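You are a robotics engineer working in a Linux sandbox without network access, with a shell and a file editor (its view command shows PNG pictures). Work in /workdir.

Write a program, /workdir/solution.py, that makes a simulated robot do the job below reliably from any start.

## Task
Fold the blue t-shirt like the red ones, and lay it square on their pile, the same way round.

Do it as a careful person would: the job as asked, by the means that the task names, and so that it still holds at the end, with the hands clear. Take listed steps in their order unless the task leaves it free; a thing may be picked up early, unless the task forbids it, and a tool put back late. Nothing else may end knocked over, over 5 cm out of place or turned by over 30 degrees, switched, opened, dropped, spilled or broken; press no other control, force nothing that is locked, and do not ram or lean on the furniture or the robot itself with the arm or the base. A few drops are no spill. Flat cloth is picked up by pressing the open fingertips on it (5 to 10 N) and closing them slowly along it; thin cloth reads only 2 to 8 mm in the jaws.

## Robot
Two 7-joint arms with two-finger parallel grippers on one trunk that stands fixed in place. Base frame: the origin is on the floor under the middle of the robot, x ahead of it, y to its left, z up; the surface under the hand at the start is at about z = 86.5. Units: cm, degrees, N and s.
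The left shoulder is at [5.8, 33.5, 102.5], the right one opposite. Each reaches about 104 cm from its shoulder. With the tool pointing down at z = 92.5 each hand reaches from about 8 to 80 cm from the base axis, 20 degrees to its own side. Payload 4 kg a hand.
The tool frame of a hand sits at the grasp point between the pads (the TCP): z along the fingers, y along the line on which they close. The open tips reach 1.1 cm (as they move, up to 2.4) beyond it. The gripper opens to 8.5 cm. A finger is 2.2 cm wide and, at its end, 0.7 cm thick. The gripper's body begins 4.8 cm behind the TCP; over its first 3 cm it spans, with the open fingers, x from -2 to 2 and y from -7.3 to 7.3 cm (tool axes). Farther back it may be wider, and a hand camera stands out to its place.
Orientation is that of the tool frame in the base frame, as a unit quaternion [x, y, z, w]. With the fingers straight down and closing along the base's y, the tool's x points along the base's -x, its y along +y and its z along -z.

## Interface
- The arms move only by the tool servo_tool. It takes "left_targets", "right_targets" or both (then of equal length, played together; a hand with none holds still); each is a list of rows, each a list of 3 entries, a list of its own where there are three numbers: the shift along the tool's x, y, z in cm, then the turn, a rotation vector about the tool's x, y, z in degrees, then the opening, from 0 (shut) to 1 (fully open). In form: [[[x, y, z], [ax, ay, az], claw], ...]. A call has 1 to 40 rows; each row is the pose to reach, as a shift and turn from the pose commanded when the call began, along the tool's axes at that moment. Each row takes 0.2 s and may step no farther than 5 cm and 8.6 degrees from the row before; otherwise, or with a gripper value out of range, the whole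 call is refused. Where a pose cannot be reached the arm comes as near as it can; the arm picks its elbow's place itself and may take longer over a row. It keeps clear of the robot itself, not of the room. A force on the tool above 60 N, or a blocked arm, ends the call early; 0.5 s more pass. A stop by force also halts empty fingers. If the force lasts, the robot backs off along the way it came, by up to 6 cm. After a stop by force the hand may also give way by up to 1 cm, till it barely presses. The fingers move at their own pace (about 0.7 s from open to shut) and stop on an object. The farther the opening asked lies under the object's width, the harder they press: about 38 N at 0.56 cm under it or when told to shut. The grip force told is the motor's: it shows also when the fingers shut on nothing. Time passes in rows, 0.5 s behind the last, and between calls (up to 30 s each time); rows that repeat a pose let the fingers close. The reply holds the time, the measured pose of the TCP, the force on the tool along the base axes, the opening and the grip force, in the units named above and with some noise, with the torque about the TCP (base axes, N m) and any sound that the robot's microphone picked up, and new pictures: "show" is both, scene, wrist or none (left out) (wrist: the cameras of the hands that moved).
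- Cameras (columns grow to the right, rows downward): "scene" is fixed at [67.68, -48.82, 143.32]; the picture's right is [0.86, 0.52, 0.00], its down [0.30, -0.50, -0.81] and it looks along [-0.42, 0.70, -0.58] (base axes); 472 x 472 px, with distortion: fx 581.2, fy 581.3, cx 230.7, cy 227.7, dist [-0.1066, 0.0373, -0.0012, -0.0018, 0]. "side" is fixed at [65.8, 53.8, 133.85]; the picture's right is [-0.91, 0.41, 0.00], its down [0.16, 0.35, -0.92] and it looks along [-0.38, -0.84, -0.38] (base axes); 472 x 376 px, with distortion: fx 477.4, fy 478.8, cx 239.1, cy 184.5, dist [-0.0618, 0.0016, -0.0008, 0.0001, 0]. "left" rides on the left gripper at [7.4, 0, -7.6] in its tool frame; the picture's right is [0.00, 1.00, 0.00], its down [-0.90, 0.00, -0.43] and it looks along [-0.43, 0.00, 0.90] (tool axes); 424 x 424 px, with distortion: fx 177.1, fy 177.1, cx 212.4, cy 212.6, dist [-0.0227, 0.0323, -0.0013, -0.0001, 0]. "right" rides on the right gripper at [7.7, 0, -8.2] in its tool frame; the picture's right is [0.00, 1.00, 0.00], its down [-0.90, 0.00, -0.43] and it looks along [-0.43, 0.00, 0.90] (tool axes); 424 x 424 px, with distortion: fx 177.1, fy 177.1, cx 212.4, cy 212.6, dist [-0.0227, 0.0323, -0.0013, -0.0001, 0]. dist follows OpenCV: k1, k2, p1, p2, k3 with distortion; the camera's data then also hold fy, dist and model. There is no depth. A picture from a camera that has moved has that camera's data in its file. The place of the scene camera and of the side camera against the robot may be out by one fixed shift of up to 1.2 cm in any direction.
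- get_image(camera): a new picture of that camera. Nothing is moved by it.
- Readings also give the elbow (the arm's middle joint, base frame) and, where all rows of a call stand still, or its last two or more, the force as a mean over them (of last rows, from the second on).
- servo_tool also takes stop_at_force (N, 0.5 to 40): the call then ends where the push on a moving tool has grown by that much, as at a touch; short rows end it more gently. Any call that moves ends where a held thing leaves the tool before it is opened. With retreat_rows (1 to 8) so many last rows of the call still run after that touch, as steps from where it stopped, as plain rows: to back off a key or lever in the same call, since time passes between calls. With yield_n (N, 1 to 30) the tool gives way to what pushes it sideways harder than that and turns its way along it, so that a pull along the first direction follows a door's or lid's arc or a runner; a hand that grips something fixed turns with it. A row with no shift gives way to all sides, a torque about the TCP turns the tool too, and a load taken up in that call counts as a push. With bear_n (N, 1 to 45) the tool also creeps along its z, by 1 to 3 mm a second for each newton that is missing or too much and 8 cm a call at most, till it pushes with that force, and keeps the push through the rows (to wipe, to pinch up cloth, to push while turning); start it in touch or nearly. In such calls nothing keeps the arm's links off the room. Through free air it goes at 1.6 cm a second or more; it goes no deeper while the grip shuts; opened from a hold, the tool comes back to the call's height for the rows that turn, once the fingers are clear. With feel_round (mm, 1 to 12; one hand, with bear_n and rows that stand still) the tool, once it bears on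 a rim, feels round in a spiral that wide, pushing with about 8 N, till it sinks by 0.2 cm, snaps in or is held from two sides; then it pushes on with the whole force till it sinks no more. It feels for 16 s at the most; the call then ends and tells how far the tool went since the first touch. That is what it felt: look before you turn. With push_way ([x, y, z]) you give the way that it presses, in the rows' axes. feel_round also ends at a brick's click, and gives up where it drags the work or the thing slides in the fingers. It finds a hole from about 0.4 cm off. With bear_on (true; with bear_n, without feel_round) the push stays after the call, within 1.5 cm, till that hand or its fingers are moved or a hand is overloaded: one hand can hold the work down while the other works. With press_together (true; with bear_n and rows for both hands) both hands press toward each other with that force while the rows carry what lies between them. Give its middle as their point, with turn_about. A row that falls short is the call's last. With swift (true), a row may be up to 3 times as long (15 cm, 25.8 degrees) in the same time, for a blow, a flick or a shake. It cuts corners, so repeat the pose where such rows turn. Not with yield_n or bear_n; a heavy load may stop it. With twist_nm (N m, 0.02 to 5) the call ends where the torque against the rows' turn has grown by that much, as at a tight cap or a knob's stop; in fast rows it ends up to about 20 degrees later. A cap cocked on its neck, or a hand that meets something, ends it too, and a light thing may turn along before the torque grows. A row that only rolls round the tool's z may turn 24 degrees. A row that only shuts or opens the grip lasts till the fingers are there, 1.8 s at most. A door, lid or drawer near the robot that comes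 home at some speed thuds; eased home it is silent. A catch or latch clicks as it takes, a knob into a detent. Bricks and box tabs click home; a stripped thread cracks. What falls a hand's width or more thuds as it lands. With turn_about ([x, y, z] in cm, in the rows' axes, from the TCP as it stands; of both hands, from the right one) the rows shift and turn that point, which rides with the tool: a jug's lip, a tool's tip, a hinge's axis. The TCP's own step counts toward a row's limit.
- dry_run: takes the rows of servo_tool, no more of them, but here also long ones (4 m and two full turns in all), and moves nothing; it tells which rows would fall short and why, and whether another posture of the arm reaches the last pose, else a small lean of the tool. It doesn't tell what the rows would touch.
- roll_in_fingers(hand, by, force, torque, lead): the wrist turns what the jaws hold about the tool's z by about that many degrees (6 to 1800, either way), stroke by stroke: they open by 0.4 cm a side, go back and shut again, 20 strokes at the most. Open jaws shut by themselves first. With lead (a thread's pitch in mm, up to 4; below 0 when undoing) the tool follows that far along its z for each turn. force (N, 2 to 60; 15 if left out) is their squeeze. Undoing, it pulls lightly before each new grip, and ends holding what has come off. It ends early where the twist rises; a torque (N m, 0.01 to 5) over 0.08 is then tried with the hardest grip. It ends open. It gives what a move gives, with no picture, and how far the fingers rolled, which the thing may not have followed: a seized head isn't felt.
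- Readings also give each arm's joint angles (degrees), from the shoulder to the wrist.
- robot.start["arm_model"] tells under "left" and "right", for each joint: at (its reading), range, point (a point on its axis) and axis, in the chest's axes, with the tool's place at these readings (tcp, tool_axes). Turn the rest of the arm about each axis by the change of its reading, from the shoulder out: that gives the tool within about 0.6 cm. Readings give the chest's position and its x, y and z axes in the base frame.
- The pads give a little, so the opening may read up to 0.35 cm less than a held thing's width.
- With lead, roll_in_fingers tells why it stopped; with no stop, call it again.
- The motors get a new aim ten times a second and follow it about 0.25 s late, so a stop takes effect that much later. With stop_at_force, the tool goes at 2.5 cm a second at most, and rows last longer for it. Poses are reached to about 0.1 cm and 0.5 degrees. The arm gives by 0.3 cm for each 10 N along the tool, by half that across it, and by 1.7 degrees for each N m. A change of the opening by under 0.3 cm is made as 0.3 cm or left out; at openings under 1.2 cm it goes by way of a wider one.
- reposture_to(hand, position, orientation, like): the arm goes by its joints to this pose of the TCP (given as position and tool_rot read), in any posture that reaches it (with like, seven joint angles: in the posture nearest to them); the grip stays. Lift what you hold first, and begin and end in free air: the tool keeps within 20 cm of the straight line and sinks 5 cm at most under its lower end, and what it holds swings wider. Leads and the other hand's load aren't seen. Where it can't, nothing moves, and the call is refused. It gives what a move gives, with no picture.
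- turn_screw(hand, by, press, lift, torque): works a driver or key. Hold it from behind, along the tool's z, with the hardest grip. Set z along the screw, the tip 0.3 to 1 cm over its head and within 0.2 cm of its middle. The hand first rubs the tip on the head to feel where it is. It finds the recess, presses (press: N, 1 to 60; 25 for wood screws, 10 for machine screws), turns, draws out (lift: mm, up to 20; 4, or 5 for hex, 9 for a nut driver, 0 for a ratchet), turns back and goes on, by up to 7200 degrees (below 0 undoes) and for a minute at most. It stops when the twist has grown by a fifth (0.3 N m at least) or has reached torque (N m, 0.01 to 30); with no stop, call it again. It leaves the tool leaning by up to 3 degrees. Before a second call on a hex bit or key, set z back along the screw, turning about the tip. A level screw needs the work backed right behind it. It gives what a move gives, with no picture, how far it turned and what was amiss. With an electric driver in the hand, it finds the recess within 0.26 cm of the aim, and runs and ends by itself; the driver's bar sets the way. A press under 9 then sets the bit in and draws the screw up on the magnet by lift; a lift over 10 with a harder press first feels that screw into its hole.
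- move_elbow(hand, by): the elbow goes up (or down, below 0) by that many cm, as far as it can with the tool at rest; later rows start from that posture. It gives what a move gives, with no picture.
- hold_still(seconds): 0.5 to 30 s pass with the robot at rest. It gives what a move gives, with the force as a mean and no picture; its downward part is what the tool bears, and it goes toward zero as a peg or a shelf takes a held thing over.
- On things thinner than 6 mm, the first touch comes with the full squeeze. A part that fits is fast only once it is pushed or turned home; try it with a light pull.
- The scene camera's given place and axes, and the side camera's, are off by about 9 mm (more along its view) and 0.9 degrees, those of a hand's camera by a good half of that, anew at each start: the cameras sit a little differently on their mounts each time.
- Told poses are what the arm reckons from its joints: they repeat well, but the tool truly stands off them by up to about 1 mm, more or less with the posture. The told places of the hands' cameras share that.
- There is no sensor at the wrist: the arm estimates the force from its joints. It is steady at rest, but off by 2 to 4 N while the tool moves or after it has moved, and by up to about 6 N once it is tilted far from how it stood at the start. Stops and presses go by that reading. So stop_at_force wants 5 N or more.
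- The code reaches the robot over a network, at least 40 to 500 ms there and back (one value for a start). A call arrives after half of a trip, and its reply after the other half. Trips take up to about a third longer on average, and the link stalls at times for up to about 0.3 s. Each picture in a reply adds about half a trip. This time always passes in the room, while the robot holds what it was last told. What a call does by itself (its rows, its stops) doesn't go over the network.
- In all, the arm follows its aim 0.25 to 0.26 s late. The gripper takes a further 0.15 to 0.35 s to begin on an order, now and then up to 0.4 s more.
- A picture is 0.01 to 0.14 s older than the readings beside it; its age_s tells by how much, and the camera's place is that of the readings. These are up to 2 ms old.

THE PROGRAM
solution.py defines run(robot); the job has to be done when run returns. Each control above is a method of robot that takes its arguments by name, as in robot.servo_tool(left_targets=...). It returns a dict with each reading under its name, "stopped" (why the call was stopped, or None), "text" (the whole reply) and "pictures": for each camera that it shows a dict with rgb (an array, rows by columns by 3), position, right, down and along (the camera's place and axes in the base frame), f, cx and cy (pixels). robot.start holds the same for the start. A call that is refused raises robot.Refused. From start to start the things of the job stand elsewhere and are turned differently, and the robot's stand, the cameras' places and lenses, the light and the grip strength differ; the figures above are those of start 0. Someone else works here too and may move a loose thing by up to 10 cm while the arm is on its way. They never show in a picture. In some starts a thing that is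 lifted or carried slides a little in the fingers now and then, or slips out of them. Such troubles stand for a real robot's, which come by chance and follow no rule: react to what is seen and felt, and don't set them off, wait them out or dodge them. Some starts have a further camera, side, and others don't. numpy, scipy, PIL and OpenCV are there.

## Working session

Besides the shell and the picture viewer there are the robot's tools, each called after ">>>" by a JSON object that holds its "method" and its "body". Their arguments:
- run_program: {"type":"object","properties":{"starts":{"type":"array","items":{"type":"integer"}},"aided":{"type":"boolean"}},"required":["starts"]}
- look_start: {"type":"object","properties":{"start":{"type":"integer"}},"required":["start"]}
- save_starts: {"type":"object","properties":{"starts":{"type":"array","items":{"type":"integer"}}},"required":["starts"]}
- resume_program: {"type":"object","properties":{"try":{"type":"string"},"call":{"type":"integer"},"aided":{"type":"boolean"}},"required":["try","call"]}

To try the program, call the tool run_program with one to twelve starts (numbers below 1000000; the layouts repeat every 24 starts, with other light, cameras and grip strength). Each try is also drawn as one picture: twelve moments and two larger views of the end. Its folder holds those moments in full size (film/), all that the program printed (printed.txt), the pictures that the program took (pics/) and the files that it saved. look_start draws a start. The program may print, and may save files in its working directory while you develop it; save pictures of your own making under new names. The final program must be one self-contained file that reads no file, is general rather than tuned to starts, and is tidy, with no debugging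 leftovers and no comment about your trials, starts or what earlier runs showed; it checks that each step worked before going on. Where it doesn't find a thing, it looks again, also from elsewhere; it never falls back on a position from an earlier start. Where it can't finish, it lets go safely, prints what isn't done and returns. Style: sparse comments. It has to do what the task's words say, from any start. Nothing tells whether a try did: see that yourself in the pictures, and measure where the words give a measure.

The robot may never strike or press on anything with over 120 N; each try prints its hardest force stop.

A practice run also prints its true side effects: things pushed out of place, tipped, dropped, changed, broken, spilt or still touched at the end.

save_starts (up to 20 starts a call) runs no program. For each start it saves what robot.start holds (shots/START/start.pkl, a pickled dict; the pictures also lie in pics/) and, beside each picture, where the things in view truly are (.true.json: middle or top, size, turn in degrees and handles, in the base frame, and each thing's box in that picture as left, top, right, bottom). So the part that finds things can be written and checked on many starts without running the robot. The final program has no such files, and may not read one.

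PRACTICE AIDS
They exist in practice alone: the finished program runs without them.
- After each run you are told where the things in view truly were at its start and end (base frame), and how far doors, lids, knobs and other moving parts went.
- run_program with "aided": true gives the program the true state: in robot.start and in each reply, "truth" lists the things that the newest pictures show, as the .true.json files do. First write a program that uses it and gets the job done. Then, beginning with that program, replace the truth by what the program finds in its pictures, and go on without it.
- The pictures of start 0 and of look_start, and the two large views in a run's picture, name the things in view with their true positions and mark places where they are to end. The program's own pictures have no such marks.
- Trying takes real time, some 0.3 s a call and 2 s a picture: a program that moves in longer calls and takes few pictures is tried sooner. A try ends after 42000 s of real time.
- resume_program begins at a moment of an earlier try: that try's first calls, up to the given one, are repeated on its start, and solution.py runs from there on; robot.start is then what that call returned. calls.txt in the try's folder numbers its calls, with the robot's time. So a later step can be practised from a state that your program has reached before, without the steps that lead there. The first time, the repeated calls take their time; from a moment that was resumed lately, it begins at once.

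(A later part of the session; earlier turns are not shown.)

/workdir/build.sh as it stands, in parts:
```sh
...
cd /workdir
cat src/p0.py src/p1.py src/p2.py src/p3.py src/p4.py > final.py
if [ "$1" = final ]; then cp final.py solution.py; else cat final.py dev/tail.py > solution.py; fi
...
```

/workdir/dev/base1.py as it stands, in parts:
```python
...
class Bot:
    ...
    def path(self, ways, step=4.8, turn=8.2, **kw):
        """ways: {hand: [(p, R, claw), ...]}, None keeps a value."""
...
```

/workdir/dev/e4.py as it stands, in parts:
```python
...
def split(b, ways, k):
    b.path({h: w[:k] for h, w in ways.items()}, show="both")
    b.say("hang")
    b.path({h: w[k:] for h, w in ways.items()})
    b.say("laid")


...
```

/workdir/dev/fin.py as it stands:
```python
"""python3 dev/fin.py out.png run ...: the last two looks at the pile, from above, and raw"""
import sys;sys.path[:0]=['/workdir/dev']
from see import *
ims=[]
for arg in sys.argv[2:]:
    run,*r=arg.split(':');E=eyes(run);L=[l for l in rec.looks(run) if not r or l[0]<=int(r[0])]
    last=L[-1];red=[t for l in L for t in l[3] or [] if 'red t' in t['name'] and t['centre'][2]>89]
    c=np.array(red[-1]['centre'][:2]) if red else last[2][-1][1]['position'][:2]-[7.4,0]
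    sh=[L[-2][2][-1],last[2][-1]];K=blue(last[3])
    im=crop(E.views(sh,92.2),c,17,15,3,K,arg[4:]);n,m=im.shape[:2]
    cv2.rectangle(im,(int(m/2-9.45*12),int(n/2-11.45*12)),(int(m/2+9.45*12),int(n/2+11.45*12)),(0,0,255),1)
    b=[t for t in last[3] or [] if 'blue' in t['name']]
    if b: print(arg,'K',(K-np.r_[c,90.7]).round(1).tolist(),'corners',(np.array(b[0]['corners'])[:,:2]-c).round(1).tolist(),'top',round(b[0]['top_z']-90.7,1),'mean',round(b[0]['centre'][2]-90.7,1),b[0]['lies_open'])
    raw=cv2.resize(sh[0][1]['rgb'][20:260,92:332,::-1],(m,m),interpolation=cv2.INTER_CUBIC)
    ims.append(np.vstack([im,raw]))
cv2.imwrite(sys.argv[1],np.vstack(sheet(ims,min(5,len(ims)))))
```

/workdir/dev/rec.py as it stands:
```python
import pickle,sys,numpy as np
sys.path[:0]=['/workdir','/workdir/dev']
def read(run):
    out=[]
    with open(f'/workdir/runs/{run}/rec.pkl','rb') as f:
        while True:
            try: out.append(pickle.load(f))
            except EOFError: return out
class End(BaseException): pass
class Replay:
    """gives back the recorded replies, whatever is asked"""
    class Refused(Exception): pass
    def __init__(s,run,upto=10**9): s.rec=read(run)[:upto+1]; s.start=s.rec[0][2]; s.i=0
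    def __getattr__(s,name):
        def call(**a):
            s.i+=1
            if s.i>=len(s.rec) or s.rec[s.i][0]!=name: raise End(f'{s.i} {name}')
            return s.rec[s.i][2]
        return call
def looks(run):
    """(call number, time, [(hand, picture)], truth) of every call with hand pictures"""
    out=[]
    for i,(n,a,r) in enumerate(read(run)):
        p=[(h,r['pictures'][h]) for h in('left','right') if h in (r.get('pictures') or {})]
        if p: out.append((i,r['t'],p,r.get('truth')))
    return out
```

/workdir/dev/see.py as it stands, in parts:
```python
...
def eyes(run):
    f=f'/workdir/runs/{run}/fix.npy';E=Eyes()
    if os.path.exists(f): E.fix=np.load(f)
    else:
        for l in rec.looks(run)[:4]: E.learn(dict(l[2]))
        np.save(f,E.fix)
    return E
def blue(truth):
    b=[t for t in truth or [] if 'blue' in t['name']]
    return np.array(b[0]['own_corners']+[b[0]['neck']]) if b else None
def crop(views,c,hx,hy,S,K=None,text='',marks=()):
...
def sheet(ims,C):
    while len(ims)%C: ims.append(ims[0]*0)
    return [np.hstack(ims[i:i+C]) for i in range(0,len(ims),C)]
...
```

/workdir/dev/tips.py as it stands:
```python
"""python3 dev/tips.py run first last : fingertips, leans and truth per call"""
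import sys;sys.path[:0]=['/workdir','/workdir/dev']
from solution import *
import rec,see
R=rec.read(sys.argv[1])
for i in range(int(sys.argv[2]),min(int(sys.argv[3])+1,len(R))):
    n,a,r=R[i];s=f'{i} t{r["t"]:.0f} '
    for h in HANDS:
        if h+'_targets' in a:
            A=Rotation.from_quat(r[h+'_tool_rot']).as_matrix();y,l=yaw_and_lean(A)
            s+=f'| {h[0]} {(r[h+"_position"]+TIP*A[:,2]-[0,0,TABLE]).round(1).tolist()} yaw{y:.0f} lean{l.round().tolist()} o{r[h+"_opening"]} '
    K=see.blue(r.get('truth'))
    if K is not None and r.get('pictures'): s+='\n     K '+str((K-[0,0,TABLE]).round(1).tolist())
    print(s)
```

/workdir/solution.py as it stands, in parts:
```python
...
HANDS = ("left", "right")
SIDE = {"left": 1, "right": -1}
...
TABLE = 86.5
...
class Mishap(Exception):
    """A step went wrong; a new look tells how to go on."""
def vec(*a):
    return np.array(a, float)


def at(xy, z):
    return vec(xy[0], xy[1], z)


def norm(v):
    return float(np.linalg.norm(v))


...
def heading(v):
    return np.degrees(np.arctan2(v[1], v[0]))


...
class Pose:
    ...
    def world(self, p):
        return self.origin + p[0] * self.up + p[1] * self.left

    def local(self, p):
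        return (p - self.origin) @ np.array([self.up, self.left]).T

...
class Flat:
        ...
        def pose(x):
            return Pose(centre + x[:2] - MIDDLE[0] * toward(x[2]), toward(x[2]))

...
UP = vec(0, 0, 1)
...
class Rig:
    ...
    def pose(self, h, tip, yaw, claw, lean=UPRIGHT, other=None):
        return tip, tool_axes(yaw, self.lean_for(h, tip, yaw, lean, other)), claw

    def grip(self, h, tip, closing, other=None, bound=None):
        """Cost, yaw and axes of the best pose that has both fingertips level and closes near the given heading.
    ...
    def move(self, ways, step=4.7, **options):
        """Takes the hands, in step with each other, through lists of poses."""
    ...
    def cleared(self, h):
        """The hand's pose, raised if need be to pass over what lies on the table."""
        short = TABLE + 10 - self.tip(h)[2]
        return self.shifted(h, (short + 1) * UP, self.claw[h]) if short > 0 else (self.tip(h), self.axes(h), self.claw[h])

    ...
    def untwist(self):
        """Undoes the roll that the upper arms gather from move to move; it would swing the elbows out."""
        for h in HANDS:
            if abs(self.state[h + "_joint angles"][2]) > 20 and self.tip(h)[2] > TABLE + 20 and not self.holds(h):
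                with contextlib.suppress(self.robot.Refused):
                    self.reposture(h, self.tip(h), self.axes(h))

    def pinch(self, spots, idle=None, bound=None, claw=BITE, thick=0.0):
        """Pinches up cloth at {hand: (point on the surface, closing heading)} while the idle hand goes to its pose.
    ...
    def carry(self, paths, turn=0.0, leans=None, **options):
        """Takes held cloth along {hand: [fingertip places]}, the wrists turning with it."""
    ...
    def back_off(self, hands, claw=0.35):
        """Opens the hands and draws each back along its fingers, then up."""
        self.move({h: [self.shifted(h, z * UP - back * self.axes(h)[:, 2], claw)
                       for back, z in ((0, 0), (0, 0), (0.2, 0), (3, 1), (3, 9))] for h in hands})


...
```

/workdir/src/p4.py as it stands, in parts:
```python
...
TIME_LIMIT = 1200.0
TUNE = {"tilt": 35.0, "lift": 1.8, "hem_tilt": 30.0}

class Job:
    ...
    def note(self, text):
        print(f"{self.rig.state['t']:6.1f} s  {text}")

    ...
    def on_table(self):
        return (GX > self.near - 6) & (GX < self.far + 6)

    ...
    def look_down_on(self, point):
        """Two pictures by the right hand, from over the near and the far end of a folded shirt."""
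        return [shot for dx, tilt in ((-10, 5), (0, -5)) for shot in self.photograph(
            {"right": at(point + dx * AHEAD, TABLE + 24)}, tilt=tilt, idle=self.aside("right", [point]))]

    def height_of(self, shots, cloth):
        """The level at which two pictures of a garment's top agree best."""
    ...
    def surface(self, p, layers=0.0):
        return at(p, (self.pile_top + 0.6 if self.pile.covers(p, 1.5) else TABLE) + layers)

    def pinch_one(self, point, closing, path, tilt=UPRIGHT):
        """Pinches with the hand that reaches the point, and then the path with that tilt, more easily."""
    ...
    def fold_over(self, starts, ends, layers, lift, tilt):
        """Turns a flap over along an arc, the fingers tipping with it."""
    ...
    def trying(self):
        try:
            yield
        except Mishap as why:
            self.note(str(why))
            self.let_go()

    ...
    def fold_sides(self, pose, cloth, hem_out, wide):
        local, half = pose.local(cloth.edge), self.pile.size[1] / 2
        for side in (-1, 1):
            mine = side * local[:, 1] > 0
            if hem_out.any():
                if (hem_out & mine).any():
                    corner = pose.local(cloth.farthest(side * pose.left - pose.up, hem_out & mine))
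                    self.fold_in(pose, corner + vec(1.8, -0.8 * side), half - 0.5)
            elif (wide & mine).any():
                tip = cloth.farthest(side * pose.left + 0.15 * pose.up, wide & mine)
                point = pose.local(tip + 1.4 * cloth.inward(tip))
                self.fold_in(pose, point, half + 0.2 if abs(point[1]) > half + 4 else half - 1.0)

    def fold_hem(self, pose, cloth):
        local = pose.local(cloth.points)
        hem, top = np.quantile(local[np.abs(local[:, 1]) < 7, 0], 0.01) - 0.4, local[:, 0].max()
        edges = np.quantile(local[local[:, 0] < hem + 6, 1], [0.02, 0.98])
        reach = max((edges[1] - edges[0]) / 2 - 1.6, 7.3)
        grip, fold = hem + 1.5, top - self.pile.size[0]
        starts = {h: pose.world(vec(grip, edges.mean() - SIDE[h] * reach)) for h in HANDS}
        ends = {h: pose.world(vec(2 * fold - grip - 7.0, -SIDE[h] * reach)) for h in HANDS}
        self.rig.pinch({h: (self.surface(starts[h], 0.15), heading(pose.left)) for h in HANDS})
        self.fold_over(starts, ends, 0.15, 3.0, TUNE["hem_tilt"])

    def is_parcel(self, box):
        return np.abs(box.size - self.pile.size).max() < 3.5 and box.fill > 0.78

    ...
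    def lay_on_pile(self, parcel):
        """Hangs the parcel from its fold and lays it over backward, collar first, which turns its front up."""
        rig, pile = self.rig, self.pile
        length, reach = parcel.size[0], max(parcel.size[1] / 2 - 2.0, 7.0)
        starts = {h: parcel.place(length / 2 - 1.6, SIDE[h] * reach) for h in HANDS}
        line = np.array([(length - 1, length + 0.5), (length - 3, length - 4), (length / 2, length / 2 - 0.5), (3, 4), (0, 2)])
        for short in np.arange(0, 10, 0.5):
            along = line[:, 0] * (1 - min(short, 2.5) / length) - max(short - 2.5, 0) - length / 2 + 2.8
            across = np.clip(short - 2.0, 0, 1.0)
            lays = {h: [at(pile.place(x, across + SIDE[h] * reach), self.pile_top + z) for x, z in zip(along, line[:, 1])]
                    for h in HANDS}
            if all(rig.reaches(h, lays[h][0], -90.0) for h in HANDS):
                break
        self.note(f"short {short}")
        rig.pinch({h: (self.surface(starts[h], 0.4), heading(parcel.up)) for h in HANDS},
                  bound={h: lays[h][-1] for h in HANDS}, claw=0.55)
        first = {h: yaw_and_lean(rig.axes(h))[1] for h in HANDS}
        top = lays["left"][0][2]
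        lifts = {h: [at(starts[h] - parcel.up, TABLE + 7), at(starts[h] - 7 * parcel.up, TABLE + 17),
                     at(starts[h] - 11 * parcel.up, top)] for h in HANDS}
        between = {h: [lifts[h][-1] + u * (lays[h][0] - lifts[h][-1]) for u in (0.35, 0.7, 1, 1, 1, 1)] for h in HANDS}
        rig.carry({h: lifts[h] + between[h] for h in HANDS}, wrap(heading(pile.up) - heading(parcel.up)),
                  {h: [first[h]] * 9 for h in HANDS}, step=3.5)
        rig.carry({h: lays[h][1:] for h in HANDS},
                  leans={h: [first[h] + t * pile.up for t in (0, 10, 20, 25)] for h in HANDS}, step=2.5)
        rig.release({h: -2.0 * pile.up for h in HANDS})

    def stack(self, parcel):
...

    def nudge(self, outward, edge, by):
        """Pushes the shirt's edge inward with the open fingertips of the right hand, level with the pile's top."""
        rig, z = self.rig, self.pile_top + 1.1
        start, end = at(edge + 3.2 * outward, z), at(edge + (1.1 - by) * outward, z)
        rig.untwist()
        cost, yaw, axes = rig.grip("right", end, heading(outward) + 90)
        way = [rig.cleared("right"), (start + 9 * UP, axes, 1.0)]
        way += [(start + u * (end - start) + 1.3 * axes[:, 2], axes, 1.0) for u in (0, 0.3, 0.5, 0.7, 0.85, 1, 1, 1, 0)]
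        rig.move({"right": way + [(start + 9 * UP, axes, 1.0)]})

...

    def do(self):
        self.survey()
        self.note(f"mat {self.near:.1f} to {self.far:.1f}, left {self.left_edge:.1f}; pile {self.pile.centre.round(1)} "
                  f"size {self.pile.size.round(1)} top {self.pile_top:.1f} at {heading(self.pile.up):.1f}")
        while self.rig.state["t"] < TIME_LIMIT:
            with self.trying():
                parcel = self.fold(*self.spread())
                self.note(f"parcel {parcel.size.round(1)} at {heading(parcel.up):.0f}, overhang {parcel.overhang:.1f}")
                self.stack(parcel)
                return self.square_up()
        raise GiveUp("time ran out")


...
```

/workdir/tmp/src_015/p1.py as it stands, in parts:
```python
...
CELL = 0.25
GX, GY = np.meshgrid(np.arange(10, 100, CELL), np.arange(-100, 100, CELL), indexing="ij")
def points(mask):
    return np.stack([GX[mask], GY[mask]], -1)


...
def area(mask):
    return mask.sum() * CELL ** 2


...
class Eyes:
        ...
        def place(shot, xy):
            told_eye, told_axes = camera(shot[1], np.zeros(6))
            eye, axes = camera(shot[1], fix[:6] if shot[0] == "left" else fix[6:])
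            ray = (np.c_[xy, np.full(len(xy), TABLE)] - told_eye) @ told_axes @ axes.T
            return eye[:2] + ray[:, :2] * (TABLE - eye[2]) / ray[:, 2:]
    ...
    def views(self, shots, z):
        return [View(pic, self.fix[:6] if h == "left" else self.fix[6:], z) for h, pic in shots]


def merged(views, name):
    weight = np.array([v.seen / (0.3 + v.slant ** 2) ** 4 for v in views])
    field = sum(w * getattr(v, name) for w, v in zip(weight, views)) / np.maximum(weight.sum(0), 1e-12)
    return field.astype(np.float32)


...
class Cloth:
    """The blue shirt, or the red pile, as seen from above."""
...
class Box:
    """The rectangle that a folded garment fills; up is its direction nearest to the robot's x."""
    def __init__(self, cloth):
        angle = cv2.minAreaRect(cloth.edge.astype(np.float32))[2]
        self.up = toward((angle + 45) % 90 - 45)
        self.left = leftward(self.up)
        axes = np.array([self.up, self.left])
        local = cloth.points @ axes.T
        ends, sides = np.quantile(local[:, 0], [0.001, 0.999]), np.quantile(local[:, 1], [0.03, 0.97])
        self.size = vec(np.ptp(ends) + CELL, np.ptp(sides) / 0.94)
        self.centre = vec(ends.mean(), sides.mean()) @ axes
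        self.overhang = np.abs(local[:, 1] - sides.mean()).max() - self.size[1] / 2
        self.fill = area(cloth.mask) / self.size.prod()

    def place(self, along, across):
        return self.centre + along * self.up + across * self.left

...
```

```bash
cd /workdir; python3 dev/tips.py 017_start72 0 30 | cut -c1-200; grep elbow runs/017_start72/log.txt | cut -c1-200; python3 dev/fin.py tmp/a.png 017_start72; cat > dev/strip.py <<'E'
"""python3 dev/strip.py out.png run first last camera [zoom]: crops round the blue shirt in a fixed or hand camera"""
import sys;sys.path[:0]=['/workdir','/workdir/dev']
from solution import *
import rec,see
R=rec.read(sys.argv[2]);ims=[];cam=sys.argv[5];W=int(sys.argv[6]) if len(sys.argv)>6 else 110
for i in range(int(sys.argv[3]),min(int(sys.argv[4])+1,len(R))):
    r=R[i][2];p=(r.get('pictures') or {}).get(cam);K=see.blue(r.get('truth'))
    if p is None or K is None: continue
    q=(K-p['position'])@np.array([p['right'],p['down'],p['along']]).T;uv=q[:,:2]/q[:,2:]*p['f']+[p['cx'],p['cy']]
    c=np.clip(uv.mean(0),0,p['rgb'].shape[1::-1]).astype(int);im=np.pad(p['rgb'][...,::-1],((W,W),(W,W),(0,0)))[c[1]:c[1]+2*W,c[0]:c[0]+2*W]
    s=280/(2*W);im=cv2.resize((255*(im/255)**0.7).astype(np.uint8),(280,280),interpolation=cv2.INTER_CUBIC)
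    for k,col in zip((uv-c+W)*s,((0,0,255),(0,255,255),(0,255,0),(255,0,255),(255,255,255))): cv2.circle(im,tuple(int(x) for x in k),2,col,-1)
    cv2.putText(im,f'#{i}',(2,12),0,0.45,(255,255,255),1);ims.append(im)
cv2.imwrite(sys.argv[1],np.vstack(see.sheet(ims,6)))
E
python3 dev/strip.py tmp/b.png 017_start72 3 30 side 80
```

```text
0 t198 
     K [[45.1, -9.5, 4.4], [48.0, -12.6, 3.7], [47.7, -5.8, 1.2], [50.3, -11.2, 1.3], [36.1, -9.7, 0.2]]
1 t200 | l [41.8, 4.0, 37.1] yaw-0 lean[15.0, 0.0] o8.53 | r [41.8, -23.9, 37.0] yaw-0 lean[15.0, -0.0] o8.53 
     K [[45.1, -9.5, 4.4], [48.0, -12.6, 3.7], [47.7, -5.8, 1.2], [50.3, -11.2, 1.3], [36.1, -9.7, 0.2]]
2 t204 | l [53.4, -2.0, 15.7] yaw-70 lean[11.0, -42.0] o4.72 | r [53.5, -18.1, 15.7] yaw-72 lean[2.0, -2.0] o4.72 
3 t206 
4 t208 | l [55.7, -2.9, 3.6] yaw-86 lean[3.0, -47.0] o4.72 | r [55.8, -17.0, 2.9] yaw-87 lean[0.0, 0.0] o4.72 
     K [[45.1, -9.5, 4.4], [48.0, -12.6, 3.7], [47.7, -5.8, 1.2], [50.3, -11.2, 1.3], [36.1, -9.7, 0.2]]
5 t209 
6 t213 | l [55.7, -3.2, 1.7] yaw-86 lean[3.0, -48.0] o0.72 | r [55.7, -17.0, 0.8] yaw-87 lean[-0.0, 1.0] o0.68 
     K [[45.9, -9.8, 4.2], [49.7, -12.8, 3.6], [48.8, -6.0, 1.2], [51.3, -11.3, 1.3], [37.1, -9.7, 0.2]]
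7 t215 | l [53.4, -3.0, 9.1] yaw-83 lean[3.0, -48.0] o0.68 | r [53.3, -17.0, 9.1] yaw-84 lean[-0.0, 0.0] o0.68 
     K [[43.2, -9.5, 2.0], [44.6, -13.6, 3.6], [49.2, -6.1, 2.0], [51.3, -11.4, 3.6], [38.0, -9.9, 0.2]]
8 t217 | l [48.8, -3.0, 17.1] yaw-83 lean[3.0, -48.0] o0.68 | r [48.8, -17.0, 17.0] yaw-84 lean[-1.0, 0.0] o0.68 
     K [[46.1, -6.8, 2.0], [46.1, -17.1, 2.4], [47.6, -6.4, 7.2], [48.1, -11.5, 10.1], [42.1, -10.2, 0.2]]
9 t219 | l [44.8, -2.9, 25.5] yaw-83 lean[4.0, -48.0] o0.68 | r [44.7, -17.0, 25.5] yaw-84 lean[-0.0, 1.0] o0.68 
     K [[42.5, -4.4, 9.2], [42.5, -17.7, 10.7], [42.5, -6.7, 14.8], [43.7, -11.7, 17.2], [44.8, -9.6, 4.1]]
10 t221 | l [49.2, -11.4, 25.5] yaw-84 lean[3.0, -48.0] o0.68 | r [49.3, -25.4, 25.5] yaw-84 lean[-0.0, 1.0] o0.68 
     K [[47.4, -11.6, 8.8], [47.7, -25.7, 10.7], [47.5, -15.3, 14.5], [48.5, -20.0, 16.7], [51.0, -17.8, 4.2]]
11 t223 | l [53.4, -19.4, 25.5] yaw-83 lean[3.0, -48.0] o0.68 | r [53.7, -33.4, 25.5] yaw-84 lean[-0.0, 1.0] o0.68 
     K [[51.3, -19.6, 8.9], [51.8, -34.2, 10.7], [51.5, -23.5, 14.5], [52.7, -28.1, 16.6], [54.3, -26.0, 4.1]]
12 t225 | l [57.8, -27.8, 25.5] yaw-84 lean[8.0, -52.0] o0.68 | r [58.2, -41.8, 25.6] yaw-84 lean[2.0, 0.0] o0.68 
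     K [[56.0, -28.7, 8.8], [56.6, -42.8, 10.7], [56.2, -32.1, 14.4], [57.3, -36.7, 16.7], [59.0, -34.7, 4.1]]
13 t228 | l [62.3, -36.1, 25.6] yaw-83 lean[13.0, -55.0] o0.68 | r [62.6, -50.1, 25.5] yaw-84 lean[5.0, 0.0] o0.68 
     K [[60.8, -37.4, 8.7], [61.3, -51.0, 10.5], [61.1, -40.3, 14.2], [62.0, -44.9, 16.6], [63.9, -42.9, 4.1]]
14 t230 | l [65.9, -43.2, 25.4] yaw-83 lean[35.0, -66.0] o0.68 | r [66.6, -57.2, 25.5] yaw-84 lean[15.0, 0.0] o0.68 
     K [[65.2, -45.7, 8.4], [65.5, -58.2, 10.4], [65.1, -47.6, 14.0], [66.2, -52.2, 16.7], [67.4, -50.1, 4.4]]
15 t233 | l [69.8, -50.2, 25.6] yaw-84 lean[57.0, -75.0] o0.68 | r [70.4, -64.3, 25.6] yaw-84 lean[25.0, -0.0] o0.65 
     K [[70.4, -52.3, 8.7], [69.9, -65.4, 10.3], [68.5, -54.8, 14.0], [69.9, -59.3, 17.0], [72.2, -56.5, 4.7]]
16 t234 | l [69.7, -50.3, 25.3] yaw-84 lean[57.0, -75.0] o0.68 | r [70.3, -64.2, 25.4] yaw-84 lean[25.0, 0.0] o0.65 
     K [[70.3, -52.4, 8.4], [69.7, -65.2, 10.2], [68.1, -54.9, 13.8], [69.8, -59.4, 16.8], [72.2, -56.7, 4.5]]
17 t236 | l [67.9, -50.3, 21.0] yaw-83 lean[45.0, -75.0] o0.68 | r [68.7, -64.3, 21.1] yaw-84 lean[17.0, 0.0] o0.68 
     K [[67.9, -53.0, 4.3], [68.6, -65.0, 5.8], [66.2, -55.5, 8.9], [68.5, -59.7, 12.3], [72.2, -57.3, 2.7]]
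18 t238 | l [63.8, -50.5, 16.8] yaw-83 lean[33.0, -68.0] o0.68 | r [64.5, -64.5, 16.7] yaw-84 lean[13.0, 1.0] o0.68 
     K [[68.0, -52.9, 4.3], [67.7, -64.8, 4.3], [63.1, -56.2, 4.8], [65.6, -60.0, 8.2], [72.2, -56.8, 3.0]]
19 t240 | l [59.4, -50.7, 12.1] yaw-84 lean[25.0, -59.0] o0.68 | r [60.0, -64.8, 12.2] yaw-84 lean[12.0, 1.0] o0.68 
     K [[68.0, -52.8, 4.5], [67.0, -64.6, 4.3], [63.0, -56.3, 4.7], [64.7, -60.3, 6.6], [72.4, -57.4, 2.5]]
20 t242 | l [54.1, -51.0, 7.4] yaw-83 lean[25.0, -47.0] o0.68 | r [54.9, -65.0, 7.5] yaw-84 lean[20.0, 1.0] o0.68 
     K [[66.7, -52.6, 5.2], [65.0, -67.8, 4.6], [62.9, -56.2, 4.7], [62.1, -60.6, 6.0], [72.7, -57.4, 3.7]]
21 t244 | l [51.9, -51.1, 6.0] yaw-84 lean[29.0, -47.0] o0.68 | r [52.4, -65.1, 5.5] yaw-84 lean[25.0, 2.0] o0.68 
     K [[65.1, -52.2, 5.3], [63.9, -68.3, 4.7], [62.4, -56.0, 5.0], [60.8, -60.6, 5.9], [71.7, -56.7, 4.3]]
22 t246 | l [51.3, -51.2, 5.7] yaw-84 lean[29.0, -47.0] o3.82 | r [52.0, -65.2, 5.5] yaw-84 lean[25.0, 2.0] o3.89 
     K [[65.3, -52.1, 5.2], [64.0, -68.4, 4.4], [62.4, -55.9, 4.9], [60.9, -60.5, 5.9], [71.8, -56.6, 4.2]]
23 t249 | l [49.8, -51.2, 6.5] yaw-84 lean[29.0, -47.0] o3.82 | r [50.3, -65.2, 6.0] yaw-84 lean[25.0, 2.0] o3.89 
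     K [[65.3, -52.1, 5.2], [64.0, -68.4, 4.4], [62.4, -55.9, 4.9], [60.9, -60.5, 5.9], [71.8, -56.5, 4.2]]
24 t251 | l [49.9, -51.2, 18.0] yaw-84 lean[29.0, -47.0] o3.82 | r [50.3, -65.1, 17.5] yaw-84 lean[25.0, 2.0] o3.89 
     K [[65.3, -52.1, 5.2], [64.0, -68.4, 4.4], [62.4, -55.9, 4.9], [60.9, -60.5, 5.9], [71.8, -56.6, 4.2]]
25 t256 | l [38.9, 20.0, 30.0] yaw-0 lean[-0.0, -0.0] o3.82 | r [50.4, -58.8, 24.0] yaw0 lean[5.0, -0.0] o8.53 
     K [[65.3, -52.1, 5.2], [64.0, -68.4, 4.4], [62.4, -55.9, 4.9], [60.9, -60.5, 5.9], [71.8, -56.6, 4.2]]
26 t258 | l [39.0, 20.0, 29.9] yaw-0 lean[0.0, 0.0] o3.82 | r [60.3, -58.7, 24.0] yaw-0 lean[2.0, -2.0] o8.53 
     K [[65.3, -52.1, 5.2], [64.0, -68.4, 4.4], [62.4, -55.9, 4.9], [60.9, -60.5, 5.9], [71.8, -56.6, 4.2]]
3 move_elbow t 205.8 real 22  | l [52.95, -0.33, 103.99] F[1.6, 0.1, 0.5] o4.72 q[-1, 25, -25, 95, -38, 42, 74] | r [53.42, -18.04, 104.68] F[1.7, 0.1, 1.0] o4.72 q[32, 26, 21, 75, -7, 80, -84] 
5 move_elbow t 209.3 real 77  | l [55.59, -1.19, 91.82] F[1.5, 1.2, -0.1] o4.72 q[2, 42, -18, 94, -52, 43, 111] | r [55.78, -17.01, 91.87] F[-0.6, -0.3, 2.4] o4.72 q[31, 36, 22, 82, -14, 64, -93] 
017_start72 K [[4.8, 6.6, 1.0], [3.5, -9.7, 0.2], [1.9, 2.8, 0.7], [0.4, -1.8, 1.7], [11.3, 2.1, 0.0]] corners [[-10.0, -8.5], [10.7, -5.9], [12.4, 7.7], [-11.4, 10.0]] top 4.0 mean 1.4 0.3Traceback (most recent call last):
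  File "/workdir/dev/strip.py", line 14, in <module>
    cv2.imwrite(sys.argv[1],np.vstack(see.sheet(ims,6)))
                            ~~~~~~~~~^^^^^^^^^^^^^^^^^^
    return _nx.concatenate(arrs, 0, dtype=dtype, casting=casting)
           ~~~~~~~~~~~~~~~^^^^^^^^^^^^^^^^^^^^^^^^^^^^^^^^^^^^^^^
ValueError: need at least one array to concatenate
```

```bash
cd /workdir; tail -1 runs/017_start72/log.txt | cut -c1-60; python3 dev/strip.py tmp/b.png 017_start72 1 24 scene 100
```

```text
26 servo_tool t 258.2 real 1296  | l [38.95, 20.0, 118.87] F
```

View /workdir/tmp/b.png

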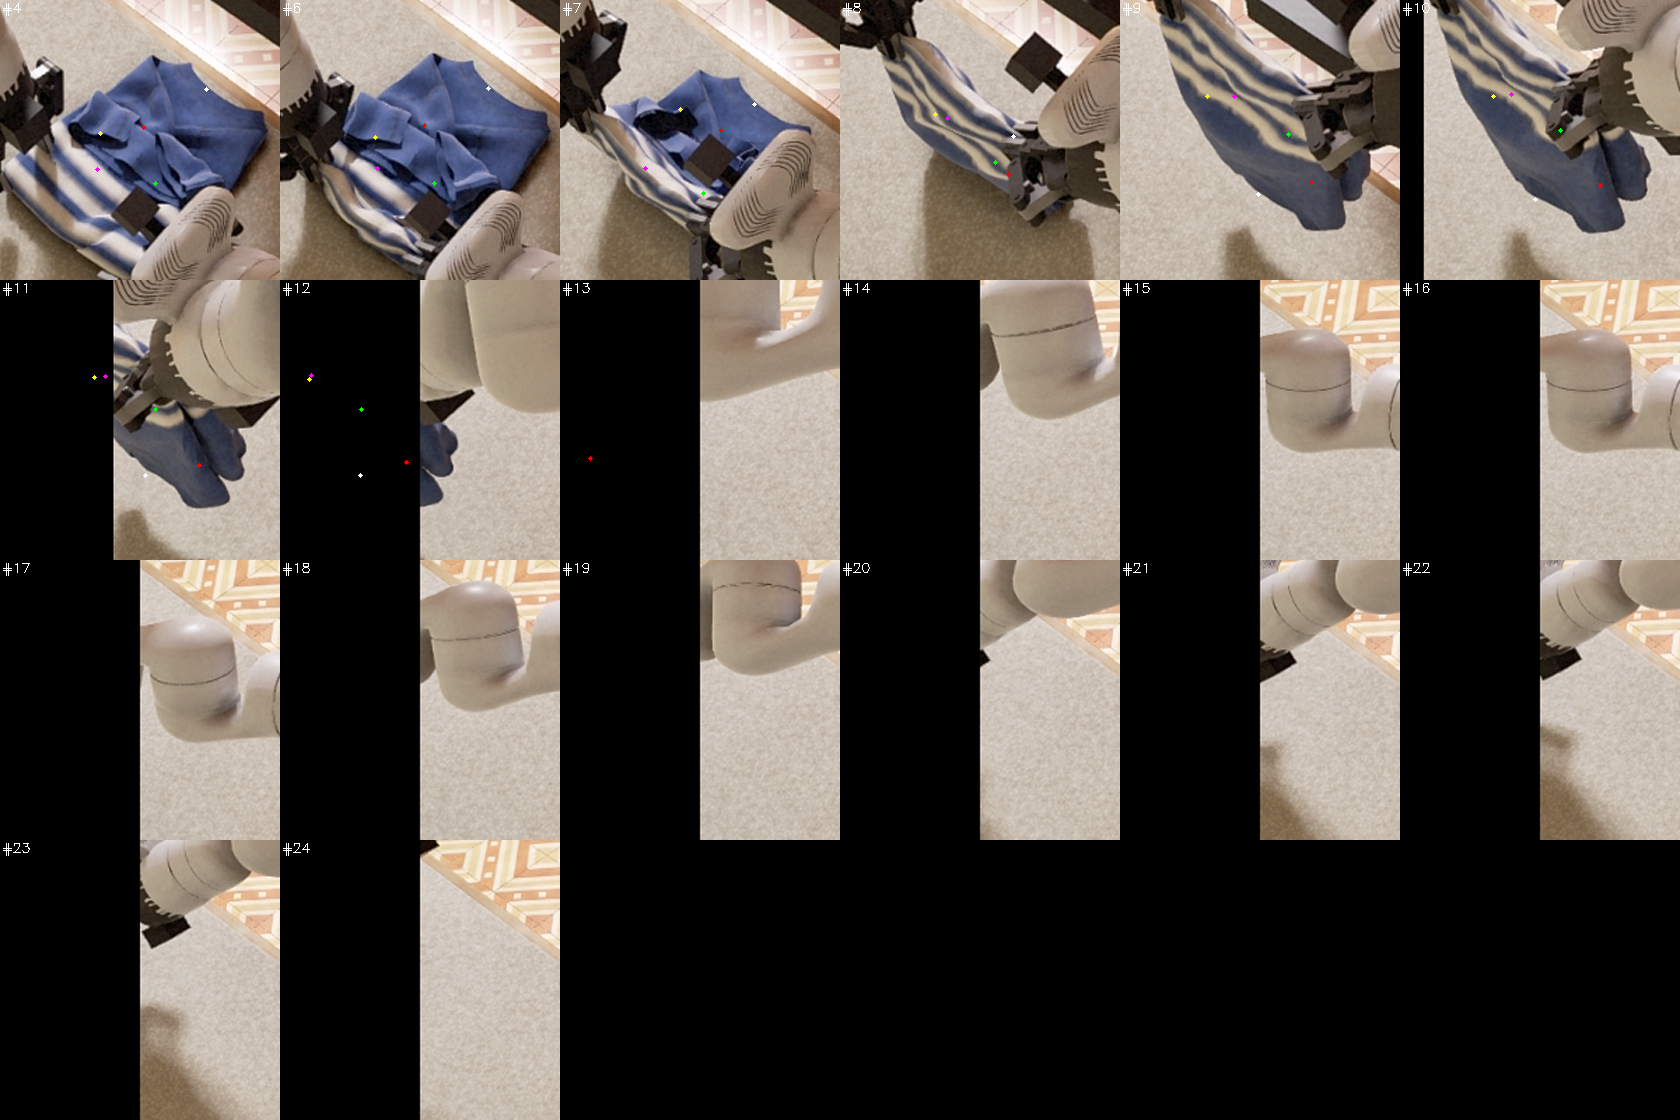

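View /workdir/tmp/a.png

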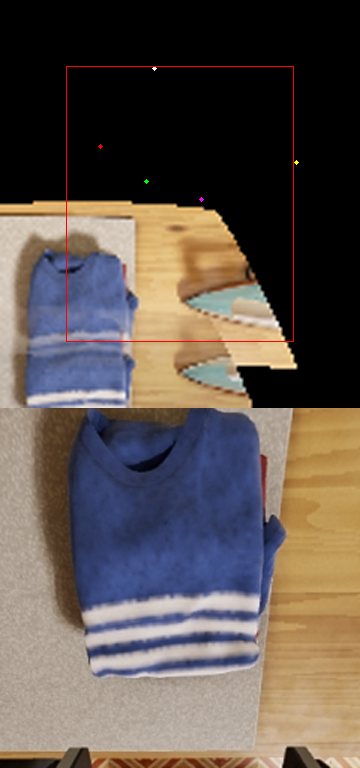

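```bash
cd /workdir; python3 dev/strip.py tmp/b.png 017_start72 6 23 right 75; python3 dev/strip.py tmp/c.png 017_start72 6 23 left 90; python3 -c "
import cv2,numpy as np
cv2.imwrite('tmp/b.png',np.vstack([cv2.imread('tmp/b.png'),cv2.imread('tmp/c.png')]))"
```

```text
(no output)
```

View /workdir/tmp/b.png

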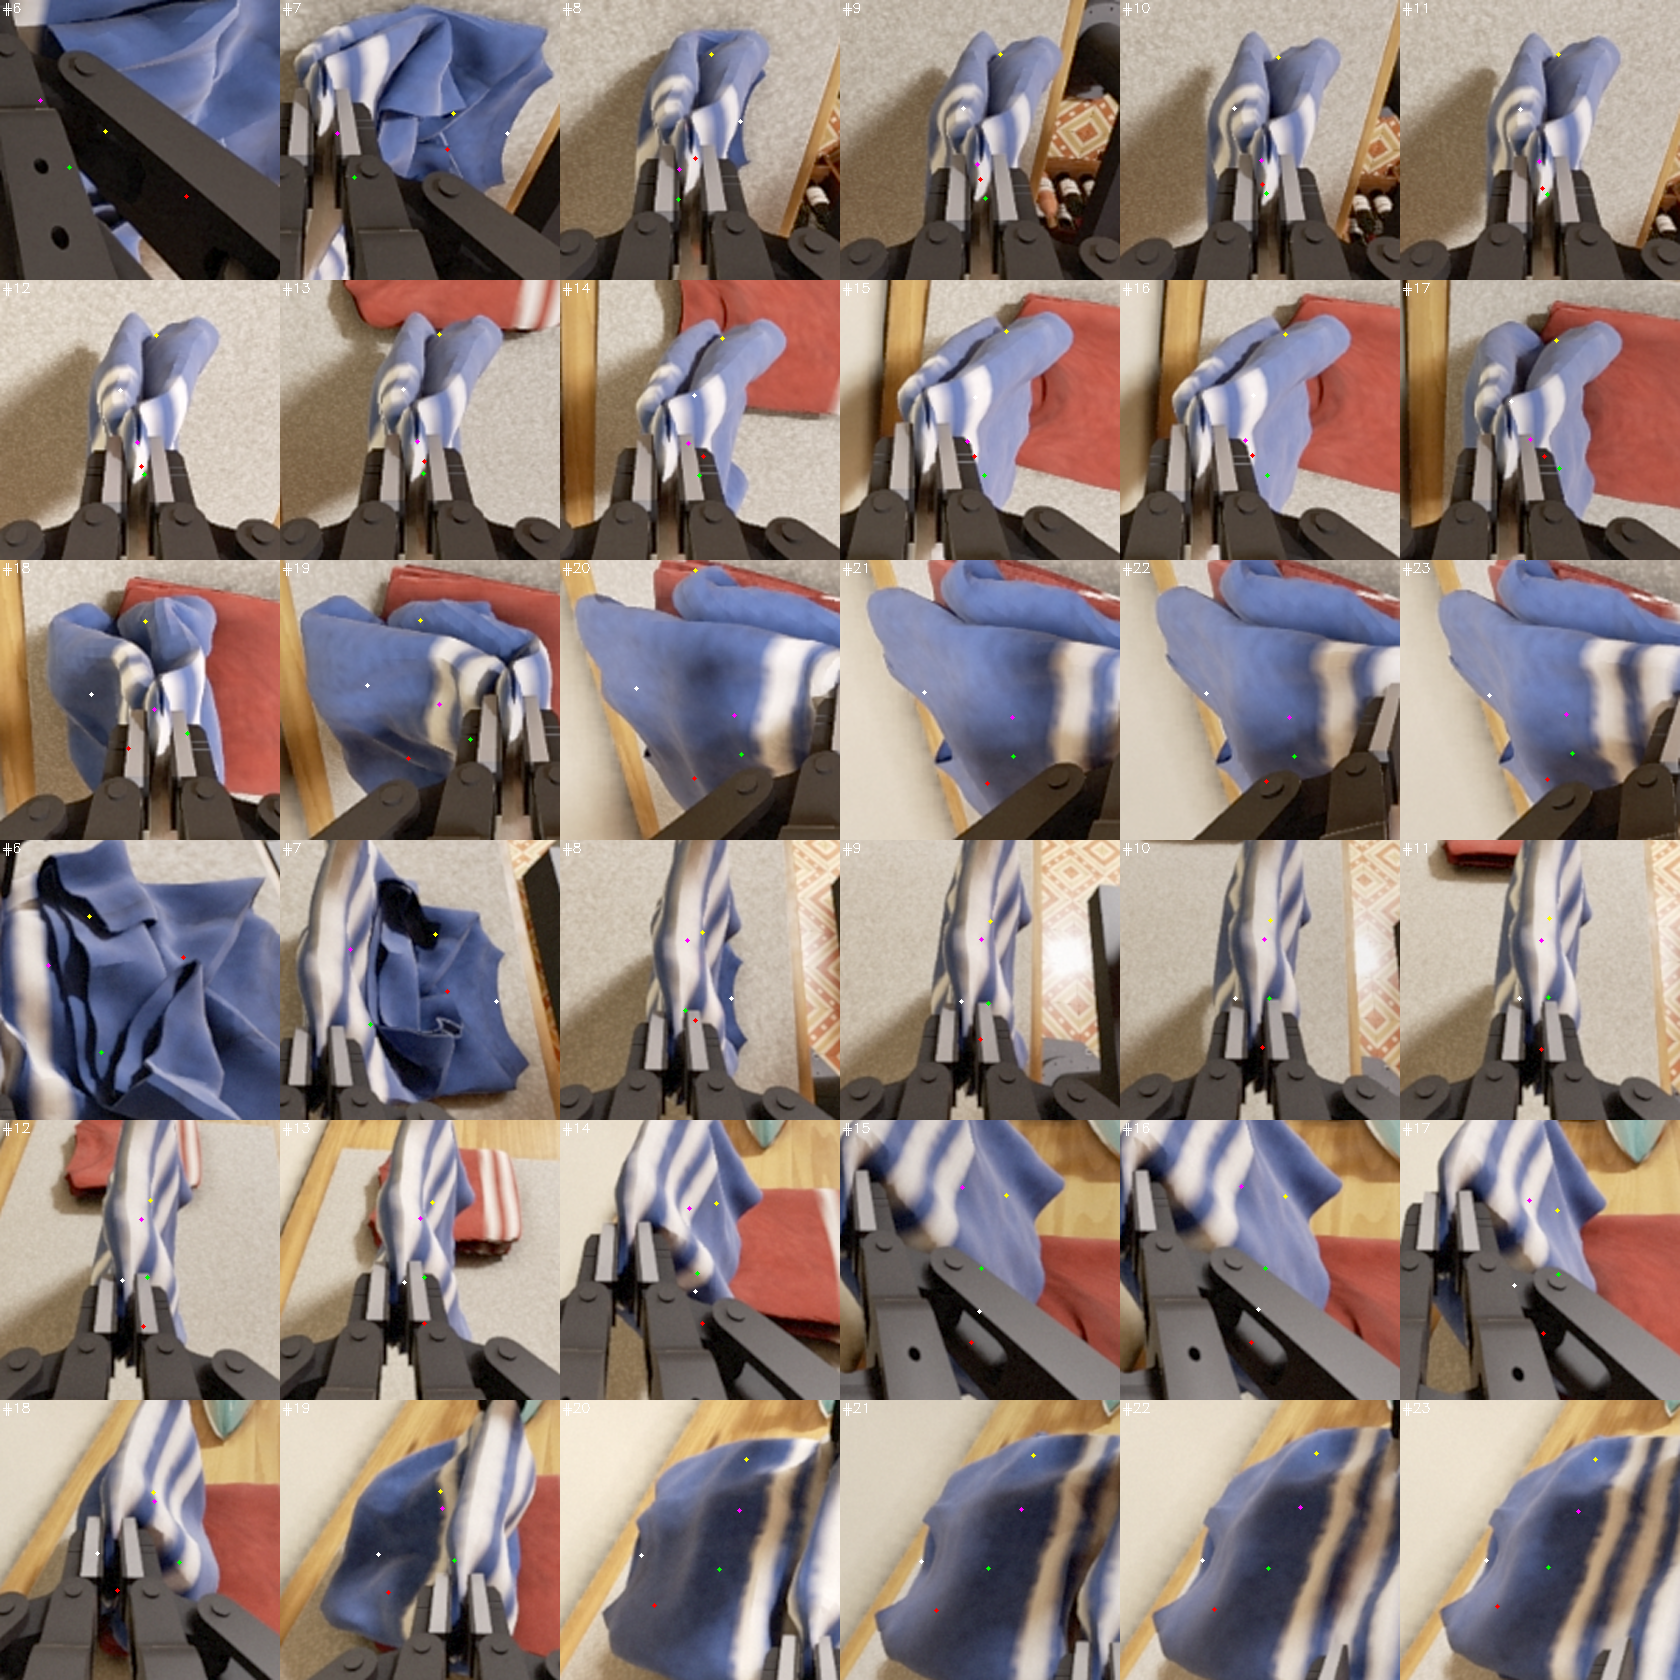

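```bash
cd /workdir; python3 - <<'E'
def sub(f,a,b,n=1):
    s=open(f).read(); assert s.count(a)>=1,(f,a); open(f,'w').write(s.replace(a,b,n))
def between(f,a,b,new):
    s=open(f).read(); i=s.index(a); j=s.index(b,i); open(f,'w').write(s[:i]+new+s[j:])
sub('src/p4.py','TUNE = {"tilt": 35.0, "lift": 1.8, "hem_tilt": 30.0}','TUNE = {"tilt": 35.0, "lift": 1.8, "hem_tilt": 40.0, "inset": 2.5, "hands": 1, "slack": 7.0, "miss": (0, 0)}')
sub('src/p4.py','corner + vec(1.8, -0.8 * side), half - 0.5)','corner + vec(1.8, -0.8 * side), half - TUNE["inset"])')
sub('src/p4.py','half + 0.2 if abs(point[1])','half + 0.5 if abs(point[1])')
sub('src/p4.py','''        starts = {h: pose.world(vec(grip, edges.mean() - SIDE[h] * reach)) for h in HANDS}
        ends = {h: pose.world(vec(2 * fold - grip - 7.0, -SIDE[h] * reach)) for h in HANDS}
''','''        if TUNE["hands"] == 1:
            a, b = pose.world(vec(grip, edges.mean())), pose.world(vec(2 * fold - grip - TUNE["slack"], 0))
            h = self.pinch_one(self.surface(a, 0.25), heading(pose.left), [at(b, TABLE + 3)], -TUNE["hem_tilt"] * pose.up)
            return self.fold_over({h: a}, {h: b}, 0.15, 3.0, TUNE["hem_tilt"])
        starts = {h: pose.world(vec(grip, edges.mean() - SIDE[h] * reach)) for h in HANDS}
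        ends = {h: pose.world(vec(2 * fold - grip - 7.0, -SIDE[h] * reach)) for h in HANDS}
''')
sub('src/p4.py','across = np.clip(short - 2.0, 0, 1.0)','across = np.clip(short - 3.5, 0, 1.0) + TUNE["miss"][1]\n            along += TUNE["miss"][0]')
between('src/p4.py','    def nudge(','    def do(self):','''    def tuck(self, outward, place, by):
        """Pushes in what sticks out at a place on the shirt's edge, the fingertips just above the pile's top."""
        rig, z = self.rig, self.pile_top + 1.0
        start, end = at(place + 3.0 * outward, z), at(place + (1.1 - by) * outward, z)
        rig.untwist()
        axes = rig.grip("right", end, heading(outward) + 90)[2]
        way = [start + 9 * UP, start + 2 * UP] + [start + u * (end - start) for u in (0, 0.3, 0.5, 0.7, 0.85, 1, 1, 1, 0)]
        rig.move({"right": [rig.cleared("right")] + [(p, axes, 0.35) for p in way + [start + 9 * UP]]})

    def tug(self, box, shift):
        """Draws the whole shirt over the pile by the edge that has to lead."""
        way = max((box.up, -box.up, box.left, -box.left), key=lambda v: v @ shift)
        inset = 6.0 if way @ box.up > 0.5 else 2.0
        point = self.surface(box.centre + (box.size[int(abs(way @ box.up) < 0.5)] / 2 - inset) * way, 0.45)
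        self.rig.pinch({"right": (point, heading(way))}, claw=0.55)
        self.rig.carry({"right": [point + at(u * shift, z) for u, z in ((0, 0.5), (0.3, 1), (0.6, 1), (1, 1), (1, 0.7))]})
        self.rig.back_off(["right"], 0.55)

    def square_up(self):
        pile = self.pile
        for attempt in range(6):
            shots = self.look_down_on(pile.centre)
            cloth = Cloth(self.eyes.views(shots, self.pile_top + 2.0), within=self.on_table())
            if not cloth.found:
                break
            box = Box(cloth)
            pile.follow(self.eyes.views(shots, self.pile_top), cloth.mask)
            off = np.array([pile.up, pile.left]) @ (box.centre - pile.centre)
            gap = (np.abs(off) + np.abs(box.size - pile.size) / 2).max()
            self.note(f"on the pile {pile.centre.round(1)}: size {box.size.round(1)} for {pile.size.round(1)}, off by {off.round(1)}, "
                      f"turned {heading(box.up) - heading(pile.up):.0f}, overhang {box.overhang:.1f}, fill {box.fill:.2f}, "
                      f"top {self.height_of(shots, cloth):.1f}")
            if not self.is_parcel(box) or norm(off) > 12:
                break
            with self.trying():
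                if attempt < 5 and gap > 2.0 and np.abs(off).max() > 1.0:
                    self.tug(box, pile.centre - box.centre)
                elif attempt < 4 and box.overhang > 1.0:
                    self.tuck(*box.bulge, box.overhang + 0.5)
                elif gap < 2.5 and box.overhang < 1.6:
                    return
        raise Mishap("it does not lie square on the pile")

''')
between('src/p1.py','        ends, sides = np.quantile','    def place(self, along','''        ends = np.quantile(local[:, 0], [0.001, 0.999])
        edge = cloth.edge @ axes.T
        middle = edge[np.abs(edge[:, 0] - ends.mean()) < 0.38 * np.ptp(ends), 1]
        sides = vec(*[np.median(half) for half in np.split(np.sort(middle), 2)])
        self.size = vec(np.ptp(ends), np.ptp(sides)) + CELL
        self.centre = vec(ends.mean(), sides.mean()) @ axes
        self.fill = area(cloth.mask) / self.size.prod()
        out = np.abs(edge[:, 1] - sides.mean()) - np.ptp(sides) / 2
        self.overhang = out.max()
        self.bulge = np.sign(edge[out.argmax(), 1] - sides.mean()) * self.left, cloth.edge[out.argmax()]

''')
open('src/p1.py','a').write('''
    def follow(self, views, hidden):
        """Moves the box of the red pile to where red shows beside what hides it."""
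        shown = np.any([v.seen for v in views], 0) & ~hidden
        score = np.where(merged(views, "red") > 0.06, 1, -1) * shown * CELL ** 2
        spots = np.stack(np.meshgrid(*[np.arange(-64, 65) * CELL] * 2, indexing="ij"), -1)
        shape = np.all(np.abs(spots @ np.array([self.up, self.left]).T) < self.size / 2 - 0.5, -1)
        score = cv2.filter2D(score, -1, shape.astype(float)) - 6 * np.hypot(GX - self.centre[0], GY - self.centre[1])
        self.centre = points(score == score.max())[0]
''')
E
./build.sh; cat > tmp/e5.py <<'E'
import sys;sys.path[:0]=['/workdir','/workdir/dev']
from solution import *
import rec,see
ims=[]
for run,src,last in (('015_start25','015_start25',99),('015_start72','015_start72',63),('015_start72','015_start72',99),('017_start72','015_start72',99)):
    E=see.eyes(src);L0=rec.looks(src);L=[l for l in rec.looks(run) if l[0]<=last]
    k=[i for i,l in enumerate(L0) if 25<l[1]<35][-1]
    sh0=[L0[k-1][2][-1],L0[k][2][-1]];pile=Box(Cloth(E.views(sh0,89.5),'red'));c0=pile.centre.copy()
    sh=[L[-2][2][-1],L[-1][2][-1]];V=E.views(sh,92);c=Cloth(V);b=Box(c);pile.follow(E.views(sh,90),c.mask)
    print(run,'pile',c0.round(1),pile.size.round(1),'%.1f'%heading(pile.up),'oh %.1f fill %.2f'%(pile.overhang,pile.fill),'->',pile.centre,'blue',b.centre.round(1),b.size.round(1),'%.1f'%heading(b.up),'oh %.1f fill %.2f'%(b.overhang,b.fill))
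    im=see.crop(V,c0,17,15,3,None,run,[b.bulge[1]]+[b.place(s*b.size[0]/2,t*b.size[1]/2) for s in(-1,1) for t in(-1,1)]+list(c.edge[::12]));ims.append(im)
cv2.imwrite('tmp/a.png',np.hstack(ims))
E
python3 tmp/e5.py
```

```text
Traceback (most recent call last):
  File "/workdir/tmp/e5.py", line 9, in <module>
    sh=[L[-2][2][-1],L[-1][2][-1]];V=E.views(sh,92);c=Cloth(V);b=Box(c);pile.follow(E.views(sh,90),c.mask)
                                                                 ~~~^^^
  File "/workdir/solution.py", line 266, in __init__
    sides = vec(*[np.median(half) for half in np.split(np.sort(middle), 2)])
                                              ~~~~~~~~^^^^^^^^^^^^^^^^^^^^
ValueError: array split does not result in an equal division
```

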